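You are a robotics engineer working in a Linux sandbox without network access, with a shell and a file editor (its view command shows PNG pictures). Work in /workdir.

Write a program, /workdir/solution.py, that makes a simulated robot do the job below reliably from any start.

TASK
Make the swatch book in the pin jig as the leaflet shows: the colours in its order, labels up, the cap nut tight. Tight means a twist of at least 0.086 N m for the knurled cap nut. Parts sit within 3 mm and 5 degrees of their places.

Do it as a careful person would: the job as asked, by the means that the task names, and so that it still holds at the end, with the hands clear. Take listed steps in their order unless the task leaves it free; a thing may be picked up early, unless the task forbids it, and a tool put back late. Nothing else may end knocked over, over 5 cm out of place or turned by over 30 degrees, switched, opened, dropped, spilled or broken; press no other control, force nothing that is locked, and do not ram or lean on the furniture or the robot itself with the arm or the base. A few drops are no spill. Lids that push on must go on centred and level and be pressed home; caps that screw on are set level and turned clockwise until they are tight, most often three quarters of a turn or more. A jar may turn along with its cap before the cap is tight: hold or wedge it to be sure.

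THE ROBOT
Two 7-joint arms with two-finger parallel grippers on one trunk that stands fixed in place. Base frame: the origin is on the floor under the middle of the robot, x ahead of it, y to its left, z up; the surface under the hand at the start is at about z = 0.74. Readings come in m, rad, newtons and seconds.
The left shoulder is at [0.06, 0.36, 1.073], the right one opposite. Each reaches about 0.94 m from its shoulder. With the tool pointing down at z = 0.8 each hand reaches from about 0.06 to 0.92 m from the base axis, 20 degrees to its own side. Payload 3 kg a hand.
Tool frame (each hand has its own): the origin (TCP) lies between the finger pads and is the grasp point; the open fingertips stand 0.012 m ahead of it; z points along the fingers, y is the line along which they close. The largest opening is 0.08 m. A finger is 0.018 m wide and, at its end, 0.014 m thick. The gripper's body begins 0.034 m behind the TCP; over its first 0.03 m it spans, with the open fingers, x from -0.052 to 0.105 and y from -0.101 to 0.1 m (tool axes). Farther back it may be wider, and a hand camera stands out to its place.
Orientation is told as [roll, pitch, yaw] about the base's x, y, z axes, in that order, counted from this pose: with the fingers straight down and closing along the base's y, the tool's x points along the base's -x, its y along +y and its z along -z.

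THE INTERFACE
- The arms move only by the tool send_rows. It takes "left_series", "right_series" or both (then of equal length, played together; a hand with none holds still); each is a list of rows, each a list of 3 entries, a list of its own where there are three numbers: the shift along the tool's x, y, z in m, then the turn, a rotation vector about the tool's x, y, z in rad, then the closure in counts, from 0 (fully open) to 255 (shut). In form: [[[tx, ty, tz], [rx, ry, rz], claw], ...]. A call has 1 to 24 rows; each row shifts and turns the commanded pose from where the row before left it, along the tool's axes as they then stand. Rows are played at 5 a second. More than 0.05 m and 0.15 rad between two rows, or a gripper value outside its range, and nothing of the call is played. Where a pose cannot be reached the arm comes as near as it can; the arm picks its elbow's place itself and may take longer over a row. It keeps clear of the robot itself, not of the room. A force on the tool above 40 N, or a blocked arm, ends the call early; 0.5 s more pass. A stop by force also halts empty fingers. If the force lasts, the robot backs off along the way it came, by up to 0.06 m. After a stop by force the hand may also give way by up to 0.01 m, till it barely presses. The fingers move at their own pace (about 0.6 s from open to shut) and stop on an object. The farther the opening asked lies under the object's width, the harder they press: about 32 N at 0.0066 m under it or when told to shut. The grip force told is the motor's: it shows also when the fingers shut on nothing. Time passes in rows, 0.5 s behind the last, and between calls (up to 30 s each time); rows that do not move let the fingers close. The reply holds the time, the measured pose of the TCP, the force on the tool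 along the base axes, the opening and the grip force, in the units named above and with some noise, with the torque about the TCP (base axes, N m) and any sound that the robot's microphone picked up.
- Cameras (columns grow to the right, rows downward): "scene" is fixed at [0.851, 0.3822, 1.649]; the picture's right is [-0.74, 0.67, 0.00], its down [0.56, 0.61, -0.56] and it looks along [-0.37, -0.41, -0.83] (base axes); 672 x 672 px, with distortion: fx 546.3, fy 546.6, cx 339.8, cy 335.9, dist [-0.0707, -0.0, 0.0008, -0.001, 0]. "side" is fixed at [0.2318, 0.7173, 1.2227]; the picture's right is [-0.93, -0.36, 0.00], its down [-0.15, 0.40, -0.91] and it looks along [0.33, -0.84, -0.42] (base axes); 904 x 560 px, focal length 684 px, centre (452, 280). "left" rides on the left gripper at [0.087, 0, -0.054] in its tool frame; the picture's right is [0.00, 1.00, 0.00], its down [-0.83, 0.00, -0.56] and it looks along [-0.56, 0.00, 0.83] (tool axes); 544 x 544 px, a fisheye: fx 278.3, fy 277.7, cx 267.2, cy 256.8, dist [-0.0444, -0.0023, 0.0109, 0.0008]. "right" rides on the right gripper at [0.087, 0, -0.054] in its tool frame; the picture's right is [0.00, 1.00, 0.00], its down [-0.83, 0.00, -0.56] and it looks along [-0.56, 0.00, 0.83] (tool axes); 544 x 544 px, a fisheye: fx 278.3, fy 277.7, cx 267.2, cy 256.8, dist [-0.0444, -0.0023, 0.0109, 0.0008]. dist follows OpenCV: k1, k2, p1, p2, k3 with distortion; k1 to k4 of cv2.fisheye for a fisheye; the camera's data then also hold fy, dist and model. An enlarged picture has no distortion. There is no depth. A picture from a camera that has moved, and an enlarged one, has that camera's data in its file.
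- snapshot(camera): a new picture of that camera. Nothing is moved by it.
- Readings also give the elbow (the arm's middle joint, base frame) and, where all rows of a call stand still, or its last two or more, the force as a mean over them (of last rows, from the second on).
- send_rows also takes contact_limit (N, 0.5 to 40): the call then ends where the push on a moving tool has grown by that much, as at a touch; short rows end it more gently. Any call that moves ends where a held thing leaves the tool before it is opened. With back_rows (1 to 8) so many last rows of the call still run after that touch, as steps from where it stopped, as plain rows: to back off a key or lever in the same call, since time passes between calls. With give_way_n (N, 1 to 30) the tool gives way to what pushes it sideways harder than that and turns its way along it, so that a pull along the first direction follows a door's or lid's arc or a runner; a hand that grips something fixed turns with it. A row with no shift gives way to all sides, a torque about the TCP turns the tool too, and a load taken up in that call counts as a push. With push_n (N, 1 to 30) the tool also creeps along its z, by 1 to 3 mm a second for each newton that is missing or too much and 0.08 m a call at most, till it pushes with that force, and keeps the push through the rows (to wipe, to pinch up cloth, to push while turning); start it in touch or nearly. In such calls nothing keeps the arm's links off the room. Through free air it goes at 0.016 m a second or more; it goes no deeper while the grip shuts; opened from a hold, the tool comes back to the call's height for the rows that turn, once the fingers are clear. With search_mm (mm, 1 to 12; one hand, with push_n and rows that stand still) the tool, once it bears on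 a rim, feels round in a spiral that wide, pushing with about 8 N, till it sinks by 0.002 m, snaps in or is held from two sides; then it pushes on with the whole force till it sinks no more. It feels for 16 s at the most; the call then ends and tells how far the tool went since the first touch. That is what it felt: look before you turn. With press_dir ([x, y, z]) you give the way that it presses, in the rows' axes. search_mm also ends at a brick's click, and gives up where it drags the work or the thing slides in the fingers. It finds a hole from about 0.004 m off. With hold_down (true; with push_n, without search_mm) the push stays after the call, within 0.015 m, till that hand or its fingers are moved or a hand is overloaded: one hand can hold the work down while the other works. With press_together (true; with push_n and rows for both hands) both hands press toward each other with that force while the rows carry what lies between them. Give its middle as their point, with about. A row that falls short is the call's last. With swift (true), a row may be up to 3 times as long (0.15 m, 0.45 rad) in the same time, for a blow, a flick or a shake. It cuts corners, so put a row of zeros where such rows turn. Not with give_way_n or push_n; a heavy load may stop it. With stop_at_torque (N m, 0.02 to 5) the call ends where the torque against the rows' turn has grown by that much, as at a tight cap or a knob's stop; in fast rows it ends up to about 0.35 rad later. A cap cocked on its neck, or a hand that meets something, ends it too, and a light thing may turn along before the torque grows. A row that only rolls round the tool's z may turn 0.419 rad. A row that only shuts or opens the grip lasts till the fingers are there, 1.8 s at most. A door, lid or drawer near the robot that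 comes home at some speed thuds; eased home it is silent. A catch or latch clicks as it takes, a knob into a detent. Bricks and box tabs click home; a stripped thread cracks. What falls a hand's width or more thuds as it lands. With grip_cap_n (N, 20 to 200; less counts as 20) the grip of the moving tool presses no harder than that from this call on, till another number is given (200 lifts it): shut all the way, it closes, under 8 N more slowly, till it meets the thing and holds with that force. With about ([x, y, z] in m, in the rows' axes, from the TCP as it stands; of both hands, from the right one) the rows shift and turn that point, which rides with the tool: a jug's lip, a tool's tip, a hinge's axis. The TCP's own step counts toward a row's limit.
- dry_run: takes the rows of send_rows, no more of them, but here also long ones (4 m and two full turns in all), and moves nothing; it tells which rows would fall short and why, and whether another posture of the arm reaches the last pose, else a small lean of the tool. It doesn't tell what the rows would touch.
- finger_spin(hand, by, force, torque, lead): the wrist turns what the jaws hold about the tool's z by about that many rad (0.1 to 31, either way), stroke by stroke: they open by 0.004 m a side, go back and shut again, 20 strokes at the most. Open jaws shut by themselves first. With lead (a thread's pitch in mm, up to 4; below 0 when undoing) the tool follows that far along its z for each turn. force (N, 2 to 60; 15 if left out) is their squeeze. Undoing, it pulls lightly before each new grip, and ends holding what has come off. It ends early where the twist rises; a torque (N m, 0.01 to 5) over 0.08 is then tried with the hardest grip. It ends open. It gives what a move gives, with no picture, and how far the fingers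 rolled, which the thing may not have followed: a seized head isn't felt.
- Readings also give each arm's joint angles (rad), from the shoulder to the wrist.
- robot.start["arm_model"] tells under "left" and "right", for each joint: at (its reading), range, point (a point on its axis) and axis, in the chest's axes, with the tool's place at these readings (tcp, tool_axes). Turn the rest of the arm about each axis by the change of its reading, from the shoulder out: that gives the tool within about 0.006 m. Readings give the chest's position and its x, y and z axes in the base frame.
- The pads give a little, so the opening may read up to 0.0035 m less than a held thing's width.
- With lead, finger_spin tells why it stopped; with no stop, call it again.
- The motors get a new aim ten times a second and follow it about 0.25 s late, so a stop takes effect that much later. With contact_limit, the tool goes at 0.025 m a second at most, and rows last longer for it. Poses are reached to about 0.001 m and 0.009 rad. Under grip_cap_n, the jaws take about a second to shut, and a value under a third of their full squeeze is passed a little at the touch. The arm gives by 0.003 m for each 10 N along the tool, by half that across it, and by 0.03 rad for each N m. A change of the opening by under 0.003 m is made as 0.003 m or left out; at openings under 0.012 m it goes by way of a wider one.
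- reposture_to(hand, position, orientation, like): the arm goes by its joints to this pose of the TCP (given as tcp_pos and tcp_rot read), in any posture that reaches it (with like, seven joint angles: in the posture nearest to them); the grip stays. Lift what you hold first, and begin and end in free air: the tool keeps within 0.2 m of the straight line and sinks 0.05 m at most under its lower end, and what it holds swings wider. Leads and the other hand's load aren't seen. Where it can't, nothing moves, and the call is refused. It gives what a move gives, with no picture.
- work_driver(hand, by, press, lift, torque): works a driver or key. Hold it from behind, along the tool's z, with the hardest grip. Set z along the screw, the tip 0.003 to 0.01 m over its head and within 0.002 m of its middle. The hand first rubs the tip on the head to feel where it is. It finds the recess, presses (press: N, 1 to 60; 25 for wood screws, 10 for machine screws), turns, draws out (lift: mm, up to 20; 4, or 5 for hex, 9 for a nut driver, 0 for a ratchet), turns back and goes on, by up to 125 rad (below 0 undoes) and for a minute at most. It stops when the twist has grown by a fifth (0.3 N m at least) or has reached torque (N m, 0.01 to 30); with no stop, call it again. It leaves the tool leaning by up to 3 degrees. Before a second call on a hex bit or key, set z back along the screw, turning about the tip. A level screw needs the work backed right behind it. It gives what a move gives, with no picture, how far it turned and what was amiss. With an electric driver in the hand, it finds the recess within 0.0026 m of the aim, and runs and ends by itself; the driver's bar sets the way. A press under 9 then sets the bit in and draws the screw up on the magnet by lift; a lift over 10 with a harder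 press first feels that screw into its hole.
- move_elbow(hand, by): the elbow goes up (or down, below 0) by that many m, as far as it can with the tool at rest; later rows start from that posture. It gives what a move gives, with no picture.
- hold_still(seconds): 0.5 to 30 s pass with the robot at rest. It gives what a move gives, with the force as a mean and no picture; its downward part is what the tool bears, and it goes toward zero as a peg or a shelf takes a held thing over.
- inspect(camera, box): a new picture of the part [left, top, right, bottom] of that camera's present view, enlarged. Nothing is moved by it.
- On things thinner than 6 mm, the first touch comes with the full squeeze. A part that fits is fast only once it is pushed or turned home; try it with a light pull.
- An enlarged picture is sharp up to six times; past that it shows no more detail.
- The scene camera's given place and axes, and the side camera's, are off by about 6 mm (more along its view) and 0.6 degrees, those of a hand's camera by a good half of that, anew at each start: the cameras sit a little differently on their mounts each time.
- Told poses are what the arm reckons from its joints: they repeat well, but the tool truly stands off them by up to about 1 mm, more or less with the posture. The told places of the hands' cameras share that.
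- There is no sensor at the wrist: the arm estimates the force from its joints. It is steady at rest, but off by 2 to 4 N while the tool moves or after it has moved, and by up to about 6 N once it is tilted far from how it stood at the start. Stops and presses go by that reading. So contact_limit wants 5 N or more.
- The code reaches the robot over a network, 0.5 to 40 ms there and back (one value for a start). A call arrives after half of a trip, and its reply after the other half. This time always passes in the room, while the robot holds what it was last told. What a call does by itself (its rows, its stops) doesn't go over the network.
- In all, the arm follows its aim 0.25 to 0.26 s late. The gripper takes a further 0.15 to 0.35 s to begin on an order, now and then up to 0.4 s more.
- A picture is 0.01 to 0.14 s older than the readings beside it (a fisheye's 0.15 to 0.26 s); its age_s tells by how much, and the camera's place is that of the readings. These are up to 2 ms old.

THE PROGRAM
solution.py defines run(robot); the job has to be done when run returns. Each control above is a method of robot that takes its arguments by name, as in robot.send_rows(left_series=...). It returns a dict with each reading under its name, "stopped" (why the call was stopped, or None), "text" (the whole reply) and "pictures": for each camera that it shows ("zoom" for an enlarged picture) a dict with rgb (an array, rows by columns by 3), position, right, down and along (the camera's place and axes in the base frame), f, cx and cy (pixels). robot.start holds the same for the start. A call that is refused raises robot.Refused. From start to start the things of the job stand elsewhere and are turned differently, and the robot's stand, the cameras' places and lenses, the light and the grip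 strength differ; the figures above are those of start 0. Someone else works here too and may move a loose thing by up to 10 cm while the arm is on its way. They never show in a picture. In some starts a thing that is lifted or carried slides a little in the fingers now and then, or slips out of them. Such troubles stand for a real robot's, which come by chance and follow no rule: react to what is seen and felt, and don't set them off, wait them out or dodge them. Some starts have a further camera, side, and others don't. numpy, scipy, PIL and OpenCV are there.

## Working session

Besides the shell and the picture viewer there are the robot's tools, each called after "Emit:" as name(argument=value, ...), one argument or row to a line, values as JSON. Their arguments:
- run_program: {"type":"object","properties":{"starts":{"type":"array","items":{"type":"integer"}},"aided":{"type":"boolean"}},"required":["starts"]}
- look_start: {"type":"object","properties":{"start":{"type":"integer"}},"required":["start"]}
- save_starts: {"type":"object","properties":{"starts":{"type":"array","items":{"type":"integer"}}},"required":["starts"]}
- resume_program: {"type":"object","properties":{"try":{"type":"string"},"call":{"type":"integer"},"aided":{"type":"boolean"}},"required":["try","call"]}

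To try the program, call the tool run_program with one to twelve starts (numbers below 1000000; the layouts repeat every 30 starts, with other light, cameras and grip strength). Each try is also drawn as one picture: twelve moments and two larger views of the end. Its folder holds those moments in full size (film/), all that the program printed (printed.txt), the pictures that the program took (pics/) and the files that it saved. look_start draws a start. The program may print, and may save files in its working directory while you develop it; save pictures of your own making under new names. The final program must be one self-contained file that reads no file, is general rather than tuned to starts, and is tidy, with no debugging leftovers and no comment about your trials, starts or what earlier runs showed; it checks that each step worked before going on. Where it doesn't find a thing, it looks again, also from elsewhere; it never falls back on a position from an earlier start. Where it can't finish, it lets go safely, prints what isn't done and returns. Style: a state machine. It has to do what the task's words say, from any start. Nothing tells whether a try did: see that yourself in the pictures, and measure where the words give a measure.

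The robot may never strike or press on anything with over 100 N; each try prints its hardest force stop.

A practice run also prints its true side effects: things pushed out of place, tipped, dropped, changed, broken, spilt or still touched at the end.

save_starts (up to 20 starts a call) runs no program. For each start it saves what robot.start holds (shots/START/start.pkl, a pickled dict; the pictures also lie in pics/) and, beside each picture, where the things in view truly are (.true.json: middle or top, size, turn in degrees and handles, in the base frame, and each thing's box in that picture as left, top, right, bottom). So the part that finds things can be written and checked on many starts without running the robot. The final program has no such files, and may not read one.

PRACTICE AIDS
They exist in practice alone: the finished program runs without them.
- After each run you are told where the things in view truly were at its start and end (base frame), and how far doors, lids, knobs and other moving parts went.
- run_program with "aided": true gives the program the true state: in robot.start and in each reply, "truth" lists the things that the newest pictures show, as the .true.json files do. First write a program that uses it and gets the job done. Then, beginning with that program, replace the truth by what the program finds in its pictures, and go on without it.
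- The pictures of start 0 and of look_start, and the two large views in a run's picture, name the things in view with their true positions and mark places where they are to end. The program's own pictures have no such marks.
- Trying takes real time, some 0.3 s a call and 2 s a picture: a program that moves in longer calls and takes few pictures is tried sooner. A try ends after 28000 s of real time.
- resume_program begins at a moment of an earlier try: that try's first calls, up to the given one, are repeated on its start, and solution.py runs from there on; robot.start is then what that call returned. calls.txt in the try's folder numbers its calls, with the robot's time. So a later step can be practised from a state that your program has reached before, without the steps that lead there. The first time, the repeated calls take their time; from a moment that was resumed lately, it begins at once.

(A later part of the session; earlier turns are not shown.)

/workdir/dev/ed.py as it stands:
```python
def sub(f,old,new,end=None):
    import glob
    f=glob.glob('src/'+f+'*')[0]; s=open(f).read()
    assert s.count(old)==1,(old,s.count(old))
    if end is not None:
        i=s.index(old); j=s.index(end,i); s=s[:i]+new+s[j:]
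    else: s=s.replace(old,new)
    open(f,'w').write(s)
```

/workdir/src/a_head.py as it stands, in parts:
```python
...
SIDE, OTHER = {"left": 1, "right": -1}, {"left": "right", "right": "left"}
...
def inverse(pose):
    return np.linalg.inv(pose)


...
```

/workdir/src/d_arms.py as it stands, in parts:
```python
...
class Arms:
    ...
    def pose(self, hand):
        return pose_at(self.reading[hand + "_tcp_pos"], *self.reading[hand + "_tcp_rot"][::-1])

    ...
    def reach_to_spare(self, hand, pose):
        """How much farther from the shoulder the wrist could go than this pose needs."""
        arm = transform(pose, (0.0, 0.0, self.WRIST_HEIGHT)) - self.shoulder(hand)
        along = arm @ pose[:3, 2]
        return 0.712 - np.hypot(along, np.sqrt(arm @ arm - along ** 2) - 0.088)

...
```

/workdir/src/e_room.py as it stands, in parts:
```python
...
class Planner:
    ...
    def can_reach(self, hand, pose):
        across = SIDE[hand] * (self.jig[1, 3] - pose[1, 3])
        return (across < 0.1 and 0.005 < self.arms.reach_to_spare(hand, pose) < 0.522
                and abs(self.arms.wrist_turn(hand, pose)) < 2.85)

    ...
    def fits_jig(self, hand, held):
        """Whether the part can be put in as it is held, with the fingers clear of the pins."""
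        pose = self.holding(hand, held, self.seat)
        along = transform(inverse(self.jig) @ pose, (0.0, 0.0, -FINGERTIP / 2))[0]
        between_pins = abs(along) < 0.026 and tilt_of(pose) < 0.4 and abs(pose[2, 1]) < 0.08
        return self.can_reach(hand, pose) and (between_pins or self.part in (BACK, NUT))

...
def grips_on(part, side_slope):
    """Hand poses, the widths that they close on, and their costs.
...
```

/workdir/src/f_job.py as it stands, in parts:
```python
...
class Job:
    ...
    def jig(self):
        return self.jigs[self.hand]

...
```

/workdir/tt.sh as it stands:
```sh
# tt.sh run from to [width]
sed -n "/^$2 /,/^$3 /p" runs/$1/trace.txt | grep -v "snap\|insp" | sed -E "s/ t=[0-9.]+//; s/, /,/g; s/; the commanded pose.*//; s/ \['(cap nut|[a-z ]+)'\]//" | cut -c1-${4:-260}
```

View /workdir/runs/045_start149/film/07_370s.png

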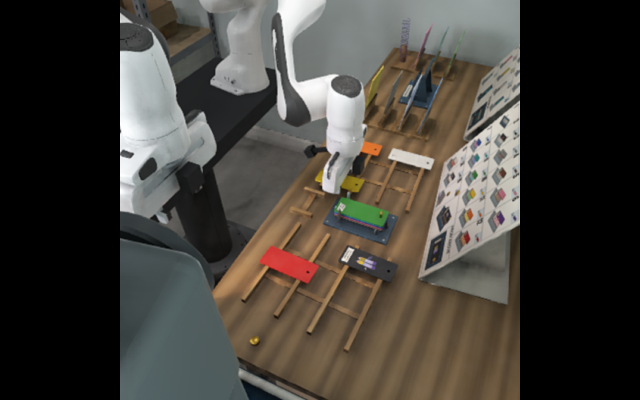

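```bash
cd /workdir && sh tt.sh 045_start149 218 262 230; grep -n "jig" runs/045_start149/trace.txt | head
```

```text
218 send l {'grip_cap_n': 20} p=[745.0,-12.0,761.6] r=[0.0,0.002,0.0] w=0.0514 g=18.5 F=[-0.2,1.7,0.2] q=[0.5,1.2,0.1,0.9,-0.1,1.0,0.5]
219 send l  p=[744.9,-12.0,781.1] r=[0.0,0.002,0.0] w=0.0514 g=18.0 F=[-0.9,2.3,-1.8] q=[0.5,1.2,0.1,1.0,-0.1,1.0,0.5]
  # == carry
  # == put_down
220 send l  p=[741.5,69.3,781.6] r=[-0.002,0.0,0.033] w=0.0514 g=18.1 F=[-0.8,-0.7,-0.7] q=[0.4,1.0,0.1,1.3,-0.1,0.9,0.5]
221 send l {'contact_limit': 7} p=[741.8,69.1,761.7] r=[0.0,0.0,0.035] w=0.0514 g=18.1 F=[-2.5,0.8,0.2] q=[0.4,1.0,0.0,1.3,-0.1,0.8,0.5]
222 send l  p=[741.9,69.1,761.7] r=[0.0,0.0,0.033] w=0.0665 g=0.1 F=[-2.4,0.7,0.0] q=[0.4,1.0,0.0,1.3,-0.1,0.8,0.5]
223 send l  p=[741.8,69.3,781.7] r=[-0.002,0.0,0.035] w=0.0665 g=0.0 F=[-1.4,0.7,-0.4] q=[0.4,1.0,0.0,1.3,-0.1,0.9,0.5]
  # == approach
  # plan [53.8,189.4,8.4] rpy[0.0,0.0,2.2] left [9.5,0.0,5.0] rpy[0.0,0.0,0.0] 0.1 None
224 send l  p=[741.8,70.2,831.8] r=[-0.002,0.0,0.033] w=0.0665 g=0.1 F=[-3.1,-0.1,-1.0] q=[0.4,0.9,0.1,1.3,-0.1,0.9,0.5]
  # find_boards yellow [732.0,68.9,757.5] rpy[-0.3,0.4,1.7] s=1.00 c=[0.256 0.13  1.218] rel=0.23 ev=[0.   0.   1.27 0.01]
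  # plan [53.3,189.1,8.4] rpy[0.0,0.0,1.9] left [9.5,0.0,5.0] rpy[0.0,0.0,0.0] 0.1 None
  # shows_label 0.007
  # == pick
227 send l  p=[741.8,69.4,783.7] r=[0.0,0.0,0.033] w=0.0665 g=0.0 F=[-1.3,0.0,-0.7] q=[0.4,1.0,0.0,1.3,-0.1,0.9,0.5]
228 send l {'contact_limit': 7} p=[741.5,69.6,761.4] r=[0.0,0.0,0.035] w=0.0665 g=0.0 F=[-1.0,0.2,-0.3] q=[0.4,1.0,0.0,1.3,-0.1,0.8,0.5]
229 send l {'grip_cap_n': 20} p=[741.7,69.6,761.2] r=[0.0,0.0,0.033] w=0.0511 g=16.4 F=[-0.6,1.0,-1.2] q=[0.4,1.0,0.0,1.3,-0.1,0.8,0.5]
230 send l  p=[741.9,69.3,781.3] r=[0.0,0.0,0.035] w=0.0511 g=16.2 F=[-0.3,0.7,-1.7] q=[0.4,1.0,0.0,1.3,-0.1,0.9,0.5]
  # == carry
  # == align
231 send l  p=[687.6,-119.7,816.2] r=[-0.004,0.002,-0.005] w=0.0511 g=16.2 F=[-1.0,1.3,0.7] q=[0.6,1.2,0.1,0.9,-0.1,1.1,0.7]
  # fit_held_board [-9.4,0.2,-3.3] rpy[-0.5,0.1,-0.3] s=1.00
  # == put_down
233 send l  p=[587.1,-15.7,779.6] r=[0.0,-0.002,0.012] w=0.0511 g=16.3 F=[-2.8,0.2,-1.7] q=[0.6,0.7,0.1,1.8,-0.1,0.6,0.7]
234 send l {'contact_limit': 7} p=[587.2,-16.2,760.1] r=[0.0,-0.002,0.012] w=0.0511 g=16.3 F=[-1.9,1.0,0.3] q=[0.6,0.8,0.1,1.8,-0.1,0.6,0.7]
235 send l  p=[587.2,-16.1,760.1] r=[0.0,0.0,0.012] w=0.066 g=0.2 F=[-2.1,1.1,0.0] q=[0.6,0.8,0.1,1.8,-0.1,0.6,0.7]
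236 send l  p=[587.1,-16.0,779.9] r=[0.0,0.0,0.012] w=0.066 g=0.1 F=[-1.5,-1.2,-0.6] q=[0.6,0.7,0.1,1.8,-0.1,0.6,0.7]
  # == approach
  # plan [-100.6,103.6,8.4] rpy[0.0,0.0,0.8] left [9.5,0.0,5.0] rpy[0.0,0.0,0.0] 0.2 None
237 send l  p=[587.0,-15.7,831.6] r=[0.0,-0.002,0.012] w=0.066 g=0.0 F=[-0.2,0.4,-0.1] q=[0.6,0.6,0.1,1.8,-0.1,0.7,0.7]
  # find_boards yellow [577.4,-16.0,757.1] rpy[-0.2,0.2,0.4] s=1.00 c=[0.212 0.127 1.184] rel=0.24 ev=[ 0.    0.    1.18 -0.02]
  # plan [-101.0,103.7,8.4] rpy[0.0,0.0,0.6] left [9.5,0.0,5.0] rpy[0.0,0.0,0.0] 0.2 None
  # shows_label 0.006
  # == pick
240 send l  p=[586.9,-15.8,782.7] r=[0.0,0.0,0.012] w=0.066 g=0.1 F=[-0.9,-0.7,-0.6] q=[0.6,0.7,0.1,1.8,-0.1,0.6,0.7]
241 send l {'contact_limit': 7} p=[586.9,-16.2,761.4] r=[0.0,0.0,0.012] w=0.066 g=0.0 F=[-1.0,-1.3,-0.3] q=[0.6,0.8,0.1,1.8,-0.1,0.6,0.7]
242 send l {'grip_cap_n': 20} p=[586.9,-16.1,761.4] r=[0.0,0.0,0.005] w=0.0516 g=16.0 F=[0.1,-1.3,-0.1] q=[0.6,0.8,0.1,1.8,-0.1,0.6,0.7]
243 send l  p=[586.8,-15.9,781.7] r=[0.0,0.0,0.005] w=0.0516 g=16.0 F=[-2.2,-0.2,-2.5] q=[0.6,0.7,0.1,1.8,-0.1,0.6,0.7]
  # == carry
  # == align
244 send l  p=[687.6,-120.2,817.2] r=[-0.003,0.0,-0.003] w=0.0516 g=15.0 F=[-1.2,1.4,-0.5] q=[0.6,1.2,0.1,0.9,-0.1,1.1,0.7]
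  # fit_held_board [-9.1,0.3,-4.7] rpy[-1.4,0.1,0.1] s=0.99
  # == put_down
246 send l  p=[587.2,-16.2,781.9] r=[0.005,-0.002,0.005] w=0.0516 g=16.0 F=[-0.5,0.5,-1.8] q=[0.6,0.7,0.1,1.8,-0.1,0.6,0.7]
247 send l {'contact_limit': 7} p=[587.0,-16.5,762.1] r=[0.006,-0.002,0.014] w=0.0516 g=16.9 F=[0.0,0.7,-0.5] q=[0.6,0.8,0.1,1.8,-0.1,0.6,0.7]
248 send l  p=[587.0,-16.5,762.1] r=[0.006,-0.002,0.014] w=0.0655 g=0.1 F=[0.1,0.7,-0.3] q=[0.6,0.8,0.1,1.8,-0.1,0.6,0.7]
249 send l  p=[587.1,-16.3,782.2] r=[0.006,-0.002,0.014] w=0.0655 g=0.1 F=[-0.2,-0.5,0.1] q=[0.6,0.7,0.1,1.8,-0.1,0.6,0.7]
  # == approach
  # plan [-100.6,103.6,8.4] rpy[0.0,0.0,0.8] left [9.5,0.0,5.0] rpy[0.0,0.0,0.0] 0.2 None
250 send l  p=[587.2,-15.8,831.0] r=[0.006,-0.002,0.014] w=0.0655 g=0.1 F=[-0.1,0.6,-0.1] q=[0.6,0.6,0.1,1.8,-0.1,0.7,0.7]
  # find_boards yellow [577.9,-16.4,757.1] rpy[-0.1,0.1,0.9] s=1.00 c=[0.289 0.126 1.181] rel=0.22 ev=[ 0.    0.    1.25 -0.02]
  # plan [-100.5,103.3,8.4] rpy[0.0,0.0,1.1] left [9.5,0.0,5.0] rpy[0.0,0.0,0.0] 0.2 None
  # shows_label 0.006
  # == pick
253 send l  p=[587.2,-16.3,783.5] r=[-0.002,-0.002,0.014] w=0.0655 g=0.1 F=[-0.5,0.7,-2.6] q=[0.6,0.7,0.1,1.8,-0.1,0.6,0.7]
254 send l {'contact_limit': 7} p=[587.2,-16.2,761.6] r=[-0.002,-0.002,0.014] w=0.0655 g=0.1 F=[-1.3,0.4,-1.0] q=[0.6,0.8,0.1,1.8,-0.1,0.6,0.7]
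255 send l {'grip_cap_n': 20} p=[587.2,-16.2,761.5] r=[-0.002,-0.002,0.014] w=0.0514 g=17.2 F=[-1.3,0.5,-1.1] q=[0.6,0.8,0.1,1.8,-0.1,0.6,0.7]
256 send l  p=[587.3,-16.2,781.2] r=[0.0,0.0,0.014] w=0.0514 g=17.6 F=[0.1,0.7,-2.6] q=[0.6,0.7,0.1,1.8,-0.1,0.6,0.7]
  # == carry
  # == align
257 send l  p=[687.0,-119.7,816.9] r=[-0.005,-0.002,-0.003] w=0.0514 g=18.0 F=[-3.1,0.8,-1.6] q=[0.6,1.1,0.1,0.9,-0.1,1.1,0.7]
  # fit_held_board [-9.2,0.2,-4.7] rpy[-0.5,0.1,0.0] s=0.97
  # == put_down
259 send l  p=[586.8,-16.3,781.4] r=[-0.002,-0.004,0.004] w=0.0514 g=17.6 F=[-0.8,0.1,-2.4] q=[0.6,0.7,0.1,1.8,-0.1,0.6,0.7]
260 send l {'contact_limit': 7} p=[587.0,-16.0,761.6] r=[-0.001,-0.001,0.012] w=0.0514 g=17.9 F=[-2.6,-0.8,-1.1] q=[0.6,0.8,0.1,1.8,-0.1,0.6,0.7]
261 send l  p=[587.0,-16.0,761.6] r=[-0.001,-0.001,0.012] w=0.0655 g=0.2 F=[-2.5,-0.8,-1.6] q=[0.6,0.8,0.1,1.8,-0.1,0.6,0.7]
262 send l  p=[587.1,-16.2,781.3] r=[-0.001,-0.001,0.012] w=0.0655 g=0.1 F=[-1.5,0.9,-1.0] q=[0.6,0.7,0.1,1.8,-0.1,0.6,0.7]
2:  # == locate_jig ['back cover']
16:  # fit_outline jig d=[-0.2, -0.0, 0.0] rpy[-0.0, -0.0, 0.0] s=0.96
32:  # fit_outline jig d=[0.2, 0.1, 0.4] rpy[-0.0, -0.1, -0.1] s=0.95
69:  # fit_outline jig d=[-0.6, 0.1, 0.4] rpy[-0.0, -0.0, 0.1] s=0.95
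102:  # fit_outline jig d=[0.0, 0.1, 0.2] rpy[0.0, -0.1, 0.0] s=0.95
143:  # fit_outline jig d=[0.2, -0.0, 0.6] rpy[-0.0, -0.0, 0.0] s=0.86
182:  # fit_outline jig d=[-0.1, -0.2, 0.6] rpy[-0.0, -0.0, -0.1] s=0.81
215:  # fit_outline jig d=[-0.2, 0.2, 0.2] rpy[0.0, -0.0, -0.1] s=0.84
255:  # fit_outline jig d=[-0.1, 0.3, 0.5] rpy[0.0, -0.0, -0.0] s=0.83
289:  # fit_outline jig d=[0.1, -0.2, 0.2] rpy[0.0, -0.0, 0.0] s=0.82
```

```bash
cd /workdir && sh tt.sh 045_start143 146 216 210
```

```text
  # shows_label 0.300
  # == pick
147 send l  p=[623.5,76.8,782.1] r=[0.002,-0.007,-0.025] w=0.0653 g=0.0 F=[-1.5,0.3,0.3] q=[0.6,0.7,-0.1,1.9,0.1,0.6,0.4]
148 send l {'contact_limit': 7} p=[624.0,77.1,760.7] r=[0.004,0.002,-0.024] w=0.0653 g=0.0 F=[-1.9,0.1,-0.5] q=[0.6,0.7,-0.1,1.9,0.1,0.6,0.4]
149 send l {'grip_cap_n': 20} p=[624.0,77.1,760.7] r=[0.004,0.002,-0.024] w=0.0515 g=17.5 F=[-1.9,0.1,-0.5] q=[0.6,0.7,-0.1,1.9,0.1,0.6,0.4]
150 send l  p=[623.8,77.1,781.3] r=[0.005,0.002,-0.024] w=0.0515 g=17.6 F=[-0.8,0.8,1.5] q=[0.6,0.7,-0.1,1.9,0.1,0.6,0.4]
  # == carry
  # == align
151 send l  p=[692.4,-63.6,821.4] r=[0.0,0.002,-0.002] w=0.046 g=0.0 F=[-1.4,1.5,0.8] q=[0.7,1.0,-0.1,1.2,0.1,1.0,0.5] !! ['stopped in row 8 (left hand): the held thing left the tool
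  # SETBACK it slipped out of the fingers
  # == recover
152 send l  p=[692.5,-63.4,821.4] r=[0.0,0.002,-0.002] w=0.066 g=0.0 F=[-1.6,0.8,0.3] q=[0.7,1.0,-0.1,1.2,0.1,1.0,0.5]
153 send l  p=[692.0,-62.9,841.2] r=[0.0,0.002,-0.002] w=0.066 g=0.0 F=[-1.3,0.0,0.9] q=[0.7,1.0,-0.1,1.2,0.1,1.0,0.5]
  # == search
154 send l  p=[449.6,239.5,1008.0] r=[-0.003,0.002,-0.003] w=0.066 g=0.1 F=[-2.5,1.0,2.9] q=[0.5,-0.3,-0.2,2.6,-0.1,0.9,0.4]
155 move r {'by': 0.3} p=[450.5,-380.1,1007.7] r=[-0.002,0.0,0.004] w=0.0664 g=0.1 F=[-2.3,0.2,-0.6] q=[0.1,-0.4,-0.1,2.7,-0.1,0.9,-0.0] !! ['right hand out of reach,approached as far as the arm can: row 1']
156 send r  p=[628.0,-70.9,967.8] r=[-0.002,0.0,0.002] w=0.0664 g=0.2 F=[-0.3,-0.1,-1.2] q=[0.3,0.4,0.2,1.8,-0.1,0.9,0.5]
  # find_boards {'teal': 1.0,'green': 1.0,'yellow': 1.0,'orange': 1.0,'red': 1.0,'white': 1.0,'title cover': 0.98}
  # == approach
  # plan [4.7,65.7,-0.8] rpy[-9.8,-0.6,-3.5] left [88.6,0.4,10.7] rpy[-0.6,-1.6,-89.9] 6.2 [-0.048  0.003 -0.   ]
158 send r  p=[449.1,-381.1,1007.5] r=[0.001,0.0,0.003] w=0.0664 g=0.0 F=[-1.3,-0.7,-1.1] q=[0.1,-0.4,-0.1,2.7,-0.1,0.9,-0.0]
159 send l  p=[770.2,-7.9,828.6] r=[0.002,-0.199,-1.635] w=0.0161 g=0.0 F=[-2.2,1.7,1.4] q=[0.4,1.1,0.1,1.0,0.1,1.0,-1.3]
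  # find_boards teal [678.8,-7.9,746.5] rpy[-9.2,-0.1,-3.6] s=1.00 c=[-0.221 -0.737 -0.022] rel=-0.42 ev=[ 0.    0.    1.75 -0.  ]
  # plan [2.1,62.7,-0.7] rpy[-11.5,-0.0,-3.7] right [-88.5,-2.4,8.8] rpy[0.0,-11.5,90.0] 3.6 [ 0.048 -0.003  0.   ]
  # == approach
  # plan [2.1,62.7,-0.7] rpy[-11.5,-0.0,-3.7] right [-88.5,-2.4,8.8] rpy[0.0,-11.5,90.0] 3.6 [ 0.048 -0.003  0.   ]
161 send l  p=[450.4,239.5,1008.3] r=[0.0,0.003,0.0] w=0.0161 g=0.2 F=[-1.9,0.9,-0.1] q=[0.6,-0.3,-0.3,2.6,-0.1,0.9,0.4]
162 send r  p=[591.0,-3.6,825.8] r=[0.004,0.0,1.506] w=0.0165 g=0.1 F=[-2.1,1.2,-2.5] q=[0.4,0.6,0.2,1.9,-0.2,0.7,-0.8]
  # find_boards teal [680.6,-3.8,745.7] rpy[-11.0,-1.6,-4.0] s=0.96 c=[ 0.02  -0.909 -0.025] rel=-0.09 ev=[ 0.    0.    1.14 -0.  ]
  # plan [3.3,66.5,-0.9] rpy[-9.6,-0.7,-4.0] right [88.6,-10.0,8.5] rpy[0.7,-9.6,89.9] 5.7 [-0.064  0.005 -0.   ]
  # shows_label 0.306
  # == shove
165 send r  p=[768.1,-19.5,808.4] r=[-0.002,0.003,1.498] w=0.0165 g=0.0 F=[-1.8,-1.6,-1.0] q=[0.4,1.2,0.2,0.9,-0.2,1.1,-1.0]
166 send r {'contact_limit': 7} p=[769.0,-19.4,759.8] r=[-0.002,0.003,1.498] w=0.0165 g=0.1 F=[-1.7,0.4,-1.3] q=[0.4,1.3,0.2,0.8,-0.2,1.0,-1.0]
167 send r {'contact_limit': 10} p=[705.5,-14.3,760.3] r=[-0.002,0.003,1.498] w=0.0161 g=0.1 F=[2.1,1.2,1.1] q=[0.4,1.0,0.2,1.3,-0.2,0.8,-0.9]
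168 send r  p=[705.6,-14.2,789.5] r=[-0.002,0.003,1.498] w=0.0165 g=0.0 F=[-2.0,-0.1,-1.3] q=[0.4,1.0,0.2,1.4,-0.2,0.8,-0.9]
  # == approach
  # plan [-60.6,71.1,-1.2] rpy[-8.6,-0.6,-4.1] left [-38.0,-0.4,4.4] rpy[5.7,0.0,0.0] 3.8 None
169 send r  p=[448.7,-380.3,1007.1] r=[0.005,0.0,-0.004] w=0.0165 g=0.0 F=[-1.6,1.0,-0.5] q=[0.0,-0.4,-0.1,2.7,-0.0,0.9,-0.0]
170 send l  p=[579.0,3.9,821.4] r=[-0.049,-0.007,-0.074] w=0.0656 g=0.0 F=[-3.3,3.0,0.3] q=[0.7,0.6,-0.1,1.9,0.2,0.6,0.4]
  # find_boards teal [625.8,14.9,746.4] rpy[-9.4,0.4,-12.2] s=0.97 c=[-0.123 -0.967 -0.023] rel=-0.31 ev=[ 0.   0.   1.2 -0. ]
  # == approach
  # plan [-50.8,85.6,-1.6] rpy[-9.4,0.4,-12.3] left [-38.0,-0.4,4.4] rpy[5.7,0.0,0.0] 3.9 None
172 send l  p=[588.6,23.0,821.6] r=[-0.066,0.005,-0.213] w=0.0656 g=0.1 F=[-3.2,1.1,1.9] q=[0.6,0.6,-0.1,1.9,0.2,0.6,0.2]
  # find_boards teal [625.3,14.4,747.1] rpy[-9.0,0.5,-12.4] s=0.98 c=[-0.163 -0.942 -0.024] rel=-0.36 ev=[ 0.    0.    1.27 -0.  ]
  # plan [-51.4,85.1,-1.7] rpy[-9.2,0.0,-12.5] left [-38.0,-0.4,4.4] rpy[5.7,0.0,0.0] 3.9 None
  # shows_label 0.321
  # == pick
175 send l  p=[588.5,23.4,800.7] r=[-0.058,0.004,-0.213] w=0.0656 g=0.1 F=[-2.2,1.8,-0.2] q=[0.6,0.6,-0.1,1.9,0.2,0.6,0.2]
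176 send l {'contact_limit': 7} p=[588.7,23.0,754.5] r=[-0.056,0.004,-0.211] w=0.0656 g=0.2 F=[-4.0,0.7,1.3] q=[0.6,0.7,-0.0,1.9,0.2,0.5,0.2] !! ["stopped in row 18 (left hand): the force on the tool changed by
177 send l {'grip_cap_n': 20} p=[588.7,22.9,755.0] r=[-0.056,0.002,-0.213] w=0.0508 g=17.4 F=[-3.5,0.5,1.7] q=[0.6,0.7,-0.0,1.9,0.2,0.5,0.2]
178 send l  p=[588.4,23.1,766.5] r=[-0.056,0.002,-0.211] w=0.046 g=0.1 F=[-3.5,1.2,-1.4] q=[0.6,0.7,-0.0,1.9,0.2,0.5,0.2] !! ['stopped in row 2 (left hand): the held thing left the tool
  # SETBACK it slipped out of the fingers
  # == recover
179 send l  p=[588.3,23.2,766.1] r=[-0.056,0.002,-0.211] w=0.066 g=0.1 F=[-3.5,0.8,-1.6] q=[0.6,0.7,-0.0,1.9,0.2,0.5,0.2]
180 send l  p=[588.6,23.3,786.3] r=[-0.056,0.002,-0.211] w=0.066 g=0.0 F=[-1.7,1.3,-1.2] q=[0.6,0.7,-0.1,1.9,0.2,0.6,0.2]
  # == search
181 send l  p=[449.5,239.2,1008.4] r=[-0.005,0.002,-0.005] w=0.066 g=0.0 F=[-2.0,-0.5,2.3] q=[0.5,-0.3,-0.2,2.6,-0.1,0.9,0.4]
182 send r  p=[627.3,-69.9,967.9] r=[0.0,0.0,-0.005] w=0.0165 g=0.1 F=[-1.8,0.5,-0.2] q=[0.3,0.4,0.2,1.8,-0.1,0.9,0.5]
  # find_boards {'teal': 0.98,'green': 1.0,'yellow': 1.0,'orange': 1.0,'red': 1.0,'white': 1.0,'title cover': 0.99}
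  # == approach
  # plan [-51.4,86.7,-1.7] rpy[-9.3,-0.0,-14.3] left [-38.0,-0.4,4.4] rpy[5.7,0.0,0.0] 4.0 None
184 send r  p=[449.8,-380.6,1008.2] r=[0.001,0.0,-0.002] w=0.0165 g=0.1 F=[-2.8,-0.9,-2.2] q=[0.0,-0.4,-0.1,2.7,-0.0,0.9,-0.0]
185 send l  p=[588.9,26.1,820.9] r=[-0.061,0.002,-0.251] w=0.066 g=0.0 F=[-1.7,2.0,1.7] q=[0.6,0.6,-0.1,1.9,0.2,0.6,0.2]
  # find_boards teal [626.0,16.1,747.3] rpy[-9.1,0.5,-14.3] s=0.96 c=[-0.304 -0.929 -0.023] rel=-0.42 ev=[ 0.    0.    1.14 -0.  ]
  # plan [-50.6,86.9,-1.7] rpy[-9.2,0.0,-14.3] left [-38.0,-0.4,4.4] rpy[5.7,0.0,0.0] 3.9 None
  # shows_label 0.330
  # == pick
188 send l  p=[589.5,25.7,800.7] r=[-0.059,0.002,-0.251] w=0.066 g=0.1 F=[-0.8,0.4,0.0] q=[0.6,0.6,-0.1,1.9,0.2,0.6,0.2]
189 send l {'contact_limit': 7} p=[589.6,25.7,754.6] r=[-0.059,0.002,-0.251] w=0.066 g=0.1 F=[-3.6,1.2,1.2] q=[0.6,0.7,-0.0,1.9,0.2,0.5,0.2] !! ["stopped in row 18 (left hand): the force on the tool changed by 
190 send l {'grip_cap_n': 20} p=[589.6,25.7,755.1] r=[-0.059,0.002,-0.25] w=0.0508 g=17.5 F=[-3.2,1.1,1.6] q=[0.6,0.7,-0.0,1.9,0.2,0.5,0.2]
191 send l  p=[589.2,25.7,766.7] r=[-0.059,0.0,-0.25] w=0.0462 g=0.1 F=[-3.5,0.5,0.2] q=[0.6,0.7,-0.0,1.9,0.2,0.5,0.2] !! ['stopped in row 2 (left hand): the held thing left the tool
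  # SETBACK it slipped out of the fingers
  # == recover
192 send l  p=[589.2,25.7,766.8] r=[-0.059,0.0,-0.25] w=0.066 g=0.1 F=[-3.5,0.4,0.1] q=[0.6,0.7,-0.0,1.9,0.2,0.5,0.2]
193 send l  p=[589.3,26.4,786.6] r=[-0.059,0.0,-0.251] w=0.066 g=0.2 F=[-3.2,1.0,-0.4] q=[0.6,0.7,-0.0,1.9,0.2,0.6,0.2]
  # == search
194 send l  p=[450.4,239.7,1007.9] r=[-0.006,0.002,-0.003] w=0.066 g=0.1 F=[-0.3,-0.1,-0.8] q=[0.5,-0.3,-0.2,2.6,-0.1,0.9,0.4]
195 send r  p=[626.2,-69.4,968.2] r=[-0.002,0.0,-0.002] w=0.0165 g=0.1 F=[-1.6,0.7,-0.8] q=[0.3,0.4,0.2,1.8,-0.1,0.9,0.5]
  # find_boards {'teal': 0.96,'green': 1.0,'yellow': 1.0,'orange': 1.0,'red': 1.0,'white': 1.0,'title cover': 0.98}
  # == approach
  # plan [-51.3,87.9,-1.7] rpy[-9.2,-0.0,-16.0] left [-28.5,-0.4,4.4] rpy[5.7,0.0,0.0] 3.9 None
197 send r  p=[449.4,-380.9,1008.4] r=[0.002,0.0,-0.002] w=0.0165 g=0.0 F=[-0.5,2.1,-1.3] q=[0.0,-0.4,-0.1,2.7,-0.0,0.9,-0.0]
198 send l  p=[599.2,26.2,820.9] r=[-0.063,0.003,-0.279] w=0.066 g=0.1 F=[-1.7,1.0,1.2] q=[0.6,0.6,-0.1,1.9,0.2,0.6,0.1]
  # find_boards teal [626.5,17.4,747.0] rpy[-8.4,0.3,-16.1] s=0.98 c=[-0.113 -0.921 -0.022] rel=-0.30 ev=[ 0.    0.    1.36 -0.  ]
  # plan [-50.1,88.2,-1.7] rpy[-9.2,0.0,-16.1] left [-38.0,-0.4,4.4] rpy[5.7,0.0,0.0] 3.9 None
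  # shows_label 0.308
  # == pick
201 send l  p=[590.4,28.4,800.4] r=[-0.063,0.003,-0.278] w=0.066 g=0.1 F=[-0.3,0.6,1.1] q=[0.6,0.6,-0.0,1.9,0.2,0.6,0.1]
202 send l {'contact_limit': 7} p=[590.1,28.7,754.7] r=[-0.063,0.003,-0.278] w=0.066 g=0.3 F=[-0.4,0.1,0.9] q=[0.6,0.7,-0.0,1.9,0.2,0.5,0.1] !! ["stopped in row 18 (left hand): the force on the tool changed by 
203 send l {'grip_cap_n': 20} p=[590.0,28.6,754.7] r=[-0.063,0.002,-0.278] w=0.051 g=16.7 F=[-0.3,-0.4,0.4] q=[0.6,0.7,-0.0,1.9,0.2,0.5,0.1]
204 send l  p=[590.0,28.8,774.4] r=[-0.063,0.003,-0.278] w=0.051 g=17.6 F=[-1.6,1.3,-0.2] q=[0.6,0.7,-0.0,1.9,0.2,0.5,0.1]
  # == carry
  # == put_down
205 send l  p=[579.9,50.4,826.8] r=[-0.028,0.002,-0.162] w=0.046 g=0.0 F=[-0.8,-0.1,-1.4] q=[0.6,0.5,-0.1,2.0,0.1,0.6,0.3] !! ['stopped in row 4 (left hand): the held thing left the tool
  # SETBACK it slipped out of the fingers
  # == recover
206 send l  p=[580.0,50.5,826.9] r=[-0.028,0.002,-0.162] w=0.066 g=0.1 F=[-0.8,-0.2,-1.0] q=[0.6,0.5,-0.1,2.0,0.1,0.6,0.3]
207 send l  p=[580.0,50.3,847.0] r=[-0.028,0.002,-0.162] w=0.066 g=0.1 F=[-1.8,-0.3,-0.8] q=[0.6,0.5,-0.1,2.0,0.1,0.6,0.3]
  # == search
208 send l  p=[546.6,79.3,968.1] r=[-0.002,-0.002,-0.002] w=0.066 g=0.0 F=[-4.1,0.3,-0.2] q=[0.7,0.2,-0.2,2.1,0.0,0.8,0.5]
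  # find_boards {'teal': 1.0,'green': 0.98,'yellow': 1.0,'orange': 1.0,'red': 1.0,'title cover': 0.89}
  # == approach
  # plan [-55.3,89.8,6.5] rpy[-0.6,3.9,-15.6] left [-19.0,0.0,5.0] rpy[0.0,0.0,0.0] 0.7 None
210 send l  p=[603.0,24.2,830.4] r=[-0.009,0.068,-0.269] w=0.066 g=0.0 F=[-1.8,0.9,0.5] q=[0.6,0.6,-0.1,1.8,0.1,0.8,0.2]
  # find_boards teal [621.2,18.7,754.2] rpy[-1.2,3.5,-15.5] s=1.00 c=[-0.128 -0.913 -0.026] rel=-0.20 ev=[ 0.    0.    1.31 -0.  ]
  # plan [-55.4,89.5,6.2] rpy[-1.2,3.5,-15.6] left [-19.0,0.0,5.0] rpy[0.0,0.0,0.0] 0.7 None
  # shows_label 0.306
  # == pick
213 send l  p=[603.0,23.3,810.2] r=[-0.018,0.061,-0.269] w=0.066 g=0.1 F=[-0.5,0.3,0.7] q=[0.6,0.7,-0.1,1.8,0.1,0.7,0.2]
214 send l {'contact_limit': 7} p=[603.8,24.1,760.5] r=[-0.019,0.061,-0.268] w=0.066 g=0.0 F=[-0.8,0.8,0.5] q=[0.6,0.8,-0.0,1.8,0.1,0.7,0.2]
215 send l {'grip_cap_n': 20} p=[603.8,24.1,760.6] r=[-0.019,0.061,-0.268] w=0.051 g=21.1 F=[-0.8,0.7,0.6] q=[0.6,0.8,-0.0,1.8,0.1,0.7,0.2]
216 send l  p=[603.4,24.3,781.0] r=[-0.017,0.061,-0.269] w=0.051 g=21.7 F=[0.4,-0.4,-0.2] q=[0.6,0.7,-0.1,1.8,0.1,0.7,0.2]
```

```bash
cd /workdir && cp -r src /tmp/src_045 && python - <<'E'
import sys
sys.path.insert(0,'dev')
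from ed import sub
sub('e', '''    def can_reach(self, hand, pose):
        across = SIDE[hand] * (self.jig[1, 3] - pose[1, 3])
        return (across < 0.1 and 0.005 < self.arms.reach_to_spare(hand, pose) < 0.522
''', '''    def can_reach(self, hand, pose, margin=0.0):
        across = SIDE[hand] * (self.jig[1, 3] - pose[1, 3])
        return (across < 0.1 and 0.005 + margin < self.arms.reach_to_spare(hand, pose) < 0.522
''')
sub('e', '''    def fits_jig(self, hand, held):''', '''    def fits_jig(self, hand, held, margin=0.0):''')
sub('e', '''        return self.can_reach(hand, pose) and (between_pins''', '''        return self.can_reach(hand, pose, margin) and (between_pins''')
sub('e', '''not self.fits_jig(plan.hand, inverse(plan.pose)):''', '''not self.fits_jig(plan.hand, inverse(plan.pose), margin=0.003):''')
sub('e', '''grips_on(self.part, round(pose[2, 1], 1))]''', '''grips_on(self.part, round(pose[2, 1], 2))]''')
sub('e', '''            for roll in (0.0, 0.1, 0.2, 0.3) if roll <= abs(side_slope)]''', '''            for roll in np.unique(np.minimum((0.0, 0.1, 0.2, 0.3), abs(side_slope)))]''')
E
cat build.py; sed -n 165,172p runs/045_start143/calls.txt; cat dev/p_one.py
```

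```text
"""build.py [final] | [run_folder call [state]] [+patch.py]"""
import sys,glob,pickle,base64
a=[x for x in sys.argv[1:] if not x.startswith('+')]; patch=[x[1:] for x in sys.argv[1:] if x.startswith('+')]
s=''.join(open(f).read() for f in sorted(glob.glob('src/*.py')))
if a==['final']: s=''.join(l for l in s.splitlines(True) if '#DEV' not in l)
else:
    t=open('dev/tail.py').read()
    if a:
        f=open(glob.glob(f'runs/{a[0]}*')[0]+'/states.pkl','rb')
        while True:
            n,name,st=pickle.load(f)
            if n==int(a[1]): break
        t=t.replace('_RESUME=None','_RESUME='+repr(base64.b64encode(pickle.dumps((a[2] if len(a)>2 else name,st)))))
    s+=t+''.join(open(p).read() for p in patch)
open('solution.py','w').write(s); compile(s,'s','exec')
165 316.1 s send_rows
166 320.3 s send_rows
167 323.8 s send_rows
168 325.1 s send_rows
169 329.0 s send_rows
170 332.1 s send_rows
171 332.1 s snapshot
172 334.0 s send_rows

def _patch(job,R):
    np_=job.next_part; first=job.part
    job.next_part=lambda: job.finish if job.part!=first else np_()
```

```bash
cd /workdir && python build.py 045_start143 168 approach +dev/p_one.py && python dev/lint.py
```

```text
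unused ['str', 'bool'] long []
```

Emit:
resume_program(
  try="045_start143",
  call=168,
)

```text
start 143: the program ran to its end; ended at 450 s after 67 calls; force stops 0; side effects: none; picture: runs/046_start143/film.png
truly, at the start (base frame, m): back cover middle [0.587, 0.063, 0.776], turned 157.0 degrees; sample board middle [0.606, 0.16, 0.755], turned -91.0 degrees; sample board middle [0.574, -0.391, 0.755], turned -88.0 degrees; sample board middle [0.73, -0.387, 0.755], turned -90.0 degrees; sample board middle [0.762, 0.158, 0.755], turned -90.0 degrees; sample board middle [0.57, -0.227, 0.755], turned -89.0 degrees; sample board middle [0.605, 0.078, 0.755], turned -91.0 degrees; sample board middle [0.728, -0.305, 0.755], turned -88.0 degrees; sample board middle [0.761, 0.076, 0.755], turned -92.0 degrees; sample board middle [0.607, 0.242, 0.755], turned -90.0 degrees; sample board middle [0.572, -0.309, 0.755], turned -88.0 degrees; sample board middle [0.763, 0.24, 0.755], turned -92.0 degrees; title cover middle [0.726, -0.223, 0.755], turned -89.0 degrees; knurled cap nut middle [0.474, -0.302, 0.746], turned 73.0 degrees; punched section middle [0.545, 0.38, 0.829], turned -90.0 degrees; back board middle [0.607, 0.38, 0.829], turned -90.0 degrees
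truly, at the end (base frame, m): back cover middle [0.678, -0.07, 0.778], turned -90.0 degrees; sample board middle [0.678, -0.07, 0.762], turned -90.0 degrees; sample board middle [0.678, -0.07, 0.764], turned -90.0 degrees; sample board middle [0.678, -0.07, 0.767], turned -90.0 degrees; sample board middle [0.678, -0.07, 0.769], turned -90.0 degrees; sample board middle [0.678, -0.071, 0.771], turned -90.0 degrees; sample board middle [0.678, -0.07, 0.774], turned -90.0 degrees; sample board middle [0.728, -0.305, 0.755], turned -88.0 degrees; sample board middle [0.759, 0.075, 0.755], turned -92.0 degrees; sample board middle [0.607, 0.243, 0.755], turned -91.0 degrees; sample board middle [0.572, -0.309, 0.755], turned -88.0 degrees; sample board middle [0.763, 0.239, 0.755], turned -92.0 degrees; title cover middle [0.726, -0.223, 0.755], turned -89.0 degrees; knurled cap nut middle [0.474, -0.302, 0.746], turned 73.0 degrees; punched section middle [0.545, 0.38, 0.829], turned -90.0 degrees; back board middle [0.607, 0.38, 0.829], turned -90.0 degrees
teal: it slipped out of the fingers
Not done: green, yellow, orange, red, white, title cover, cap nut
```

```bash
cd /workdir && grep -v "snap\|insp" runs/046_start143/trace.txt | sed -E "s/ t=[0-9.]+//; s/, /,/g; s/; the commanded pose.*//; s/ q=\[[^]]*\]//" | cut -c1-190 | head -70
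```

```text
0 star r  p=[705.6,-14.6,789.4] r=[-0.002,0.004,1.498] w=0.0165 g=0.0 F=[-2.0,-0.1,-1.3]
  # == approach ['teal']
  # plan [-60.6,71.1,-1.2] rpy[-8.6,-0.6,-4.1] left [-38.0,-0.5,3.1] rpy[8.6,0.0,0.0] 3.5 None
1 send r  p=[448.3,-380.1,1007.0] r=[0.002,-0.003,-0.002] w=0.0165 g=0.0 F=[-1.4,1.1,-0.8]
2 send l  p=[579.0,4.1,819.8] r=[-0.002,-0.009,-0.074] w=0.0656 g=0.0 F=[-3.7,3.0,0.4]
  # find_boards teal [626.3,14.7,746.5] rpy[-9.0,0.1,-12.4] s=0.98 c=[-0.152 -0.962 -0.022] rel=-0.33 ev=[ 0.    0.    1.22 -0.  ]
  # == approach ['teal']
  # plan [-50.3,85.4,-1.5] rpy[-9.0,0.1,-12.5] left [-38.0,-0.5,2.8] rpy[9.2,0.0,0.0] 3.4 None
4 send l  p=[589.4,23.1,819.7] r=[0.001,0.005,-0.215] w=0.0656 g=0.0 F=[-3.0,1.3,2.0]
  # find_boards teal [625.6,14.2,746.9] rpy[-9.1,0.4,-12.4] s=0.98 c=[-0.156 -0.939 -0.023] rel=-0.41 ev=[ 0.    0.    1.25 -0.  ]
  # plan [-51.0,85.0,-1.7] rpy[-9.2,0.0,-12.5] left [-38.0,-0.5,2.8] rpy[9.2,0.0,0.0] 3.4 None
  # shows_label 0.319
  # == pick ['teal']
7 send l  p=[588.8,22.5,799.8] r=[0.0,-0.003,-0.215] w=0.0656 g=0.0 F=[-2.1,1.3,1.4]
8 send l {'contact_limit': 7} p=[588.8,22.4,751.8] r=[0.0,-0.003,-0.215] w=0.0656 g=0.2 F=[-3.1,0.2,1.0] !! ["stopped in row 18 (left hand): the force on the tool changed by as much as was a
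9 send l {'grip_cap_n': 20} p=[588.8,22.3,751.8] r=[0.0,-0.004,-0.213] w=0.0506 g=17.2 F=[-3.0,0.4,0.8]
10 send l  p=[588.6,22.2,771.8] r=[0.0,-0.002,-0.215] w=0.0506 g=17.5 F=[-2.9,0.7,-2.1]
  # == carry ['teal']
  # == put_down ['teal']
11 send l  p=[566.6,78.3,785.2] r=[0.031,-0.004,-0.021] w=0.0506 g=17.0 F=[-2.1,0.8,-0.4]
12 send l {'contact_limit': 7} p=[567.2,77.7,766.8] r=[0.031,-0.004,-0.021] w=0.0506 g=17.5 F=[-2.3,0.1,1.2] !! ["stopped in row 12 (left hand): the force on the tool changed by as much as w
13 send l  p=[567.2,77.7,766.8] r=[0.031,-0.004,-0.021] w=0.0656 g=0.1 F=[-2.3,0.0,1.0]
14 send l  p=[567.2,77.8,786.8] r=[0.031,-0.004,-0.021] w=0.0656 g=0.0 F=[-1.5,1.2,0.9]
  # == approach ['teal']
  # plan [-71.6,148.0,8.4] rpy[0.0,0.0,-1.5] left [19.0,0.0,5.0] rpy[0.0,0.0,0.0] 0.0 None
15 send l  p=[624.2,76.9,831.7] r=[0.004,0.002,-0.024] w=0.0656 g=0.0 F=[-2.3,1.4,0.0]
  # find_boards teal [604.4,76.9,756.7] rpy[0.3,0.2,-1.3] s=1.00 c=[-0.224 -0.903 -0.027] rel=-0.25 ev=[ 0.    0.    1.41 -0.  ]
  # plan [-72.1,147.7,8.4] rpy[0.0,0.0,-1.4] left [19.0,0.0,5.0] rpy[0.0,0.0,0.0] 0.0 None
  # shows_label 0.304
  # == pick ['teal']
18 send l  p=[623.7,76.6,811.4] r=[0.004,0.002,-0.024] w=0.0656 g=0.0 F=[-1.0,0.8,-0.7]
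19 send l {'contact_limit': 7} p=[623.3,76.2,761.5] r=[0.004,0.002,-0.024] w=0.0656 g=0.0 F=[-2.1,0.2,0.4]
20 send l {'grip_cap_n': 20} p=[623.3,76.1,761.6] r=[0.004,0.002,-0.024] w=0.0515 g=17.7 F=[-2.2,0.2,0.4]
21 send l  p=[623.4,76.4,781.8] r=[0.004,0.004,-0.024] w=0.0515 g=16.8 F=[-1.5,1.9,-0.8]
  # == carry ['teal']
  # == align ['teal']
22 send l  p=[686.3,-52.4,822.6] r=[0.0,0.0,-0.003] w=0.0462 g=0.1 F=[-1.4,1.0,0.4] !! ['stopped in row 8 (left hand): the held thing left the tool
  # SETBACK it slipped out of the fingers
  # == recover ['teal']
23 send l  p=[686.3,-52.3,822.6] r=[0.0,0.0,-0.003] w=0.066 g=0.0 F=[-1.8,0.4,0.2]
24 send l  p=[686.3,-52.1,842.7] r=[0.0,0.0,-0.003] w=0.066 g=0.1 F=[-1.3,0.0,1.1]
  # == search ['teal']
25 send l  p=[449.6,239.8,1008.0] r=[-0.002,-0.002,-0.005] w=0.066 g=0.1 F=[-2.4,1.3,0.7]
26 send r  p=[627.0,-69.9,967.7] r=[-0.002,-0.004,-0.002] w=0.0165 g=0.2 F=[0.1,0.8,0.6]
  # find_boards {'teal': 1.0,'green': 1.0,'yellow': 1.0,'orange': 1.0,'red': 1.0,'white': 1.0,'title cover': 0.99}
  # == approach ['teal']
  # plan [4.7,73.9,-1.0] rpy[-6.9,-1.6,-12.1] right [-88.2,-1.5,9.6] rpy[1.6,-6.9,89.9] 3.7 [ 0.047 -0.01   0.   ]
28 send r  p=[595.5,22.2,824.6] r=[0.002,0.0,1.354] w=0.0165 g=0.1 F=[-0.5,0.2,-1.7]
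  # find_boards teal [681.5,4.7,746.3] rpy[-8.0,-2.2,-12.6] s=1.00 c=[-0.058 -0.91  -0.027] rel=-0.10 ev=[ 0.    0.    1.26 -0.  ]
  # plan [4.1,74.9,-1.0] rpy[-7.1,-1.5,-12.6] right [-88.2,-1.5,9.6] rpy[1.5,-7.1,89.9] 4.0 [ 0.055 -0.012  0.   ]
  # shows_label 0.314
  # == shove ['teal']
31 move r {'by': 0.3} p=[595.9,21.5,824.6] r=[0.002,0.0,1.354] w=0.0165 g=0.1 F=[-1.6,1.0,-0.9] !! ['right hand out of reach,approached as far as the arm can: row 1']
32 send r  p=[595.2,23.9,803.9] r=[0.002,0.002,1.354] w=0.0165 g=0.0 F=[-0.6,1.2,-1.3]
33 send r {'contact_limit': 7} p=[595.0,23.8,754.9] r=[0.002,0.0,1.346] w=0.0165 g=0.0 F=[1.0,0.2,-2.5]
34 send r {'contact_limit': 10} p=[649.7,11.4,754.6] r=[0.002,0.0,1.346] w=0.0165 g=0.1 F=[-0.9,1.2,-1.5]
35 send r  p=[649.6,11.5,784.2] r=[0.002,0.0,1.346] w=0.0165 g=0.1 F=[-1.4,0.2,-0.2]
  # == approach ['teal']
  # plan [58.8,62.7,-0.7] rpy[-11.5,-0.0,-12.7] right [53.0,-0.4,1.8] rpy[11.6,-7.9,-1.6] 5.2 None
36 send r  p=[788.3,-19.2,820.0] r=[-0.002,-0.143,-0.223] w=0.066 g=0.0 F=[0.5,0.5,0.1]
  # find_boards teal [733.2,-6.1,748.7] rpy[-8.7,-2.0,-12.0] s=1.00 c=[-0.278 -0.855 -0.025] rel=-0.30 ev=[ 0.    0.    1.57 -0.  ]
  # plan [55.9,64.3,0.7] rpy[-8.7,-2.0,-11.9] right [53.0,-0.5,3.1] rpy[8.7,-7.9,-1.2] 4.0 None
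  # shows_label 0.272
  # == pick ['teal']
39 send r  p=[784.7,-16.7,804.3] r=[0.002,-0.175,-0.216] w=0.066 g=0.1 F=[0.0,-0.9,-1.0]
40 send r {'contact_limit': 7} p=[785.1,-17.5,754.6] r=[0.002,-0.174,-0.208] w=0.066 g=0.0 F=[-0.2,0.8,-1.0]
41 send r {'grip_cap_n': 20} p=[785.1,-17.5,754.6] r=[0.002,-0.174,-0.208] w=0.051 g=17.1 F=[-0.3,0.9,-1.3]
42 send r  p=[785.5,-17.5,774.5] r=[0.002,-0.174,-0.208] w=0.051 g=17.6 F=[-0.4,1.1,-1.3]
  # == carry ['teal']
  # == put_down ['teal']
```

```bash
cd /workdir && python build.py && python dev/lint.py
```

```text
unused ['str', 'bool'] long []
```

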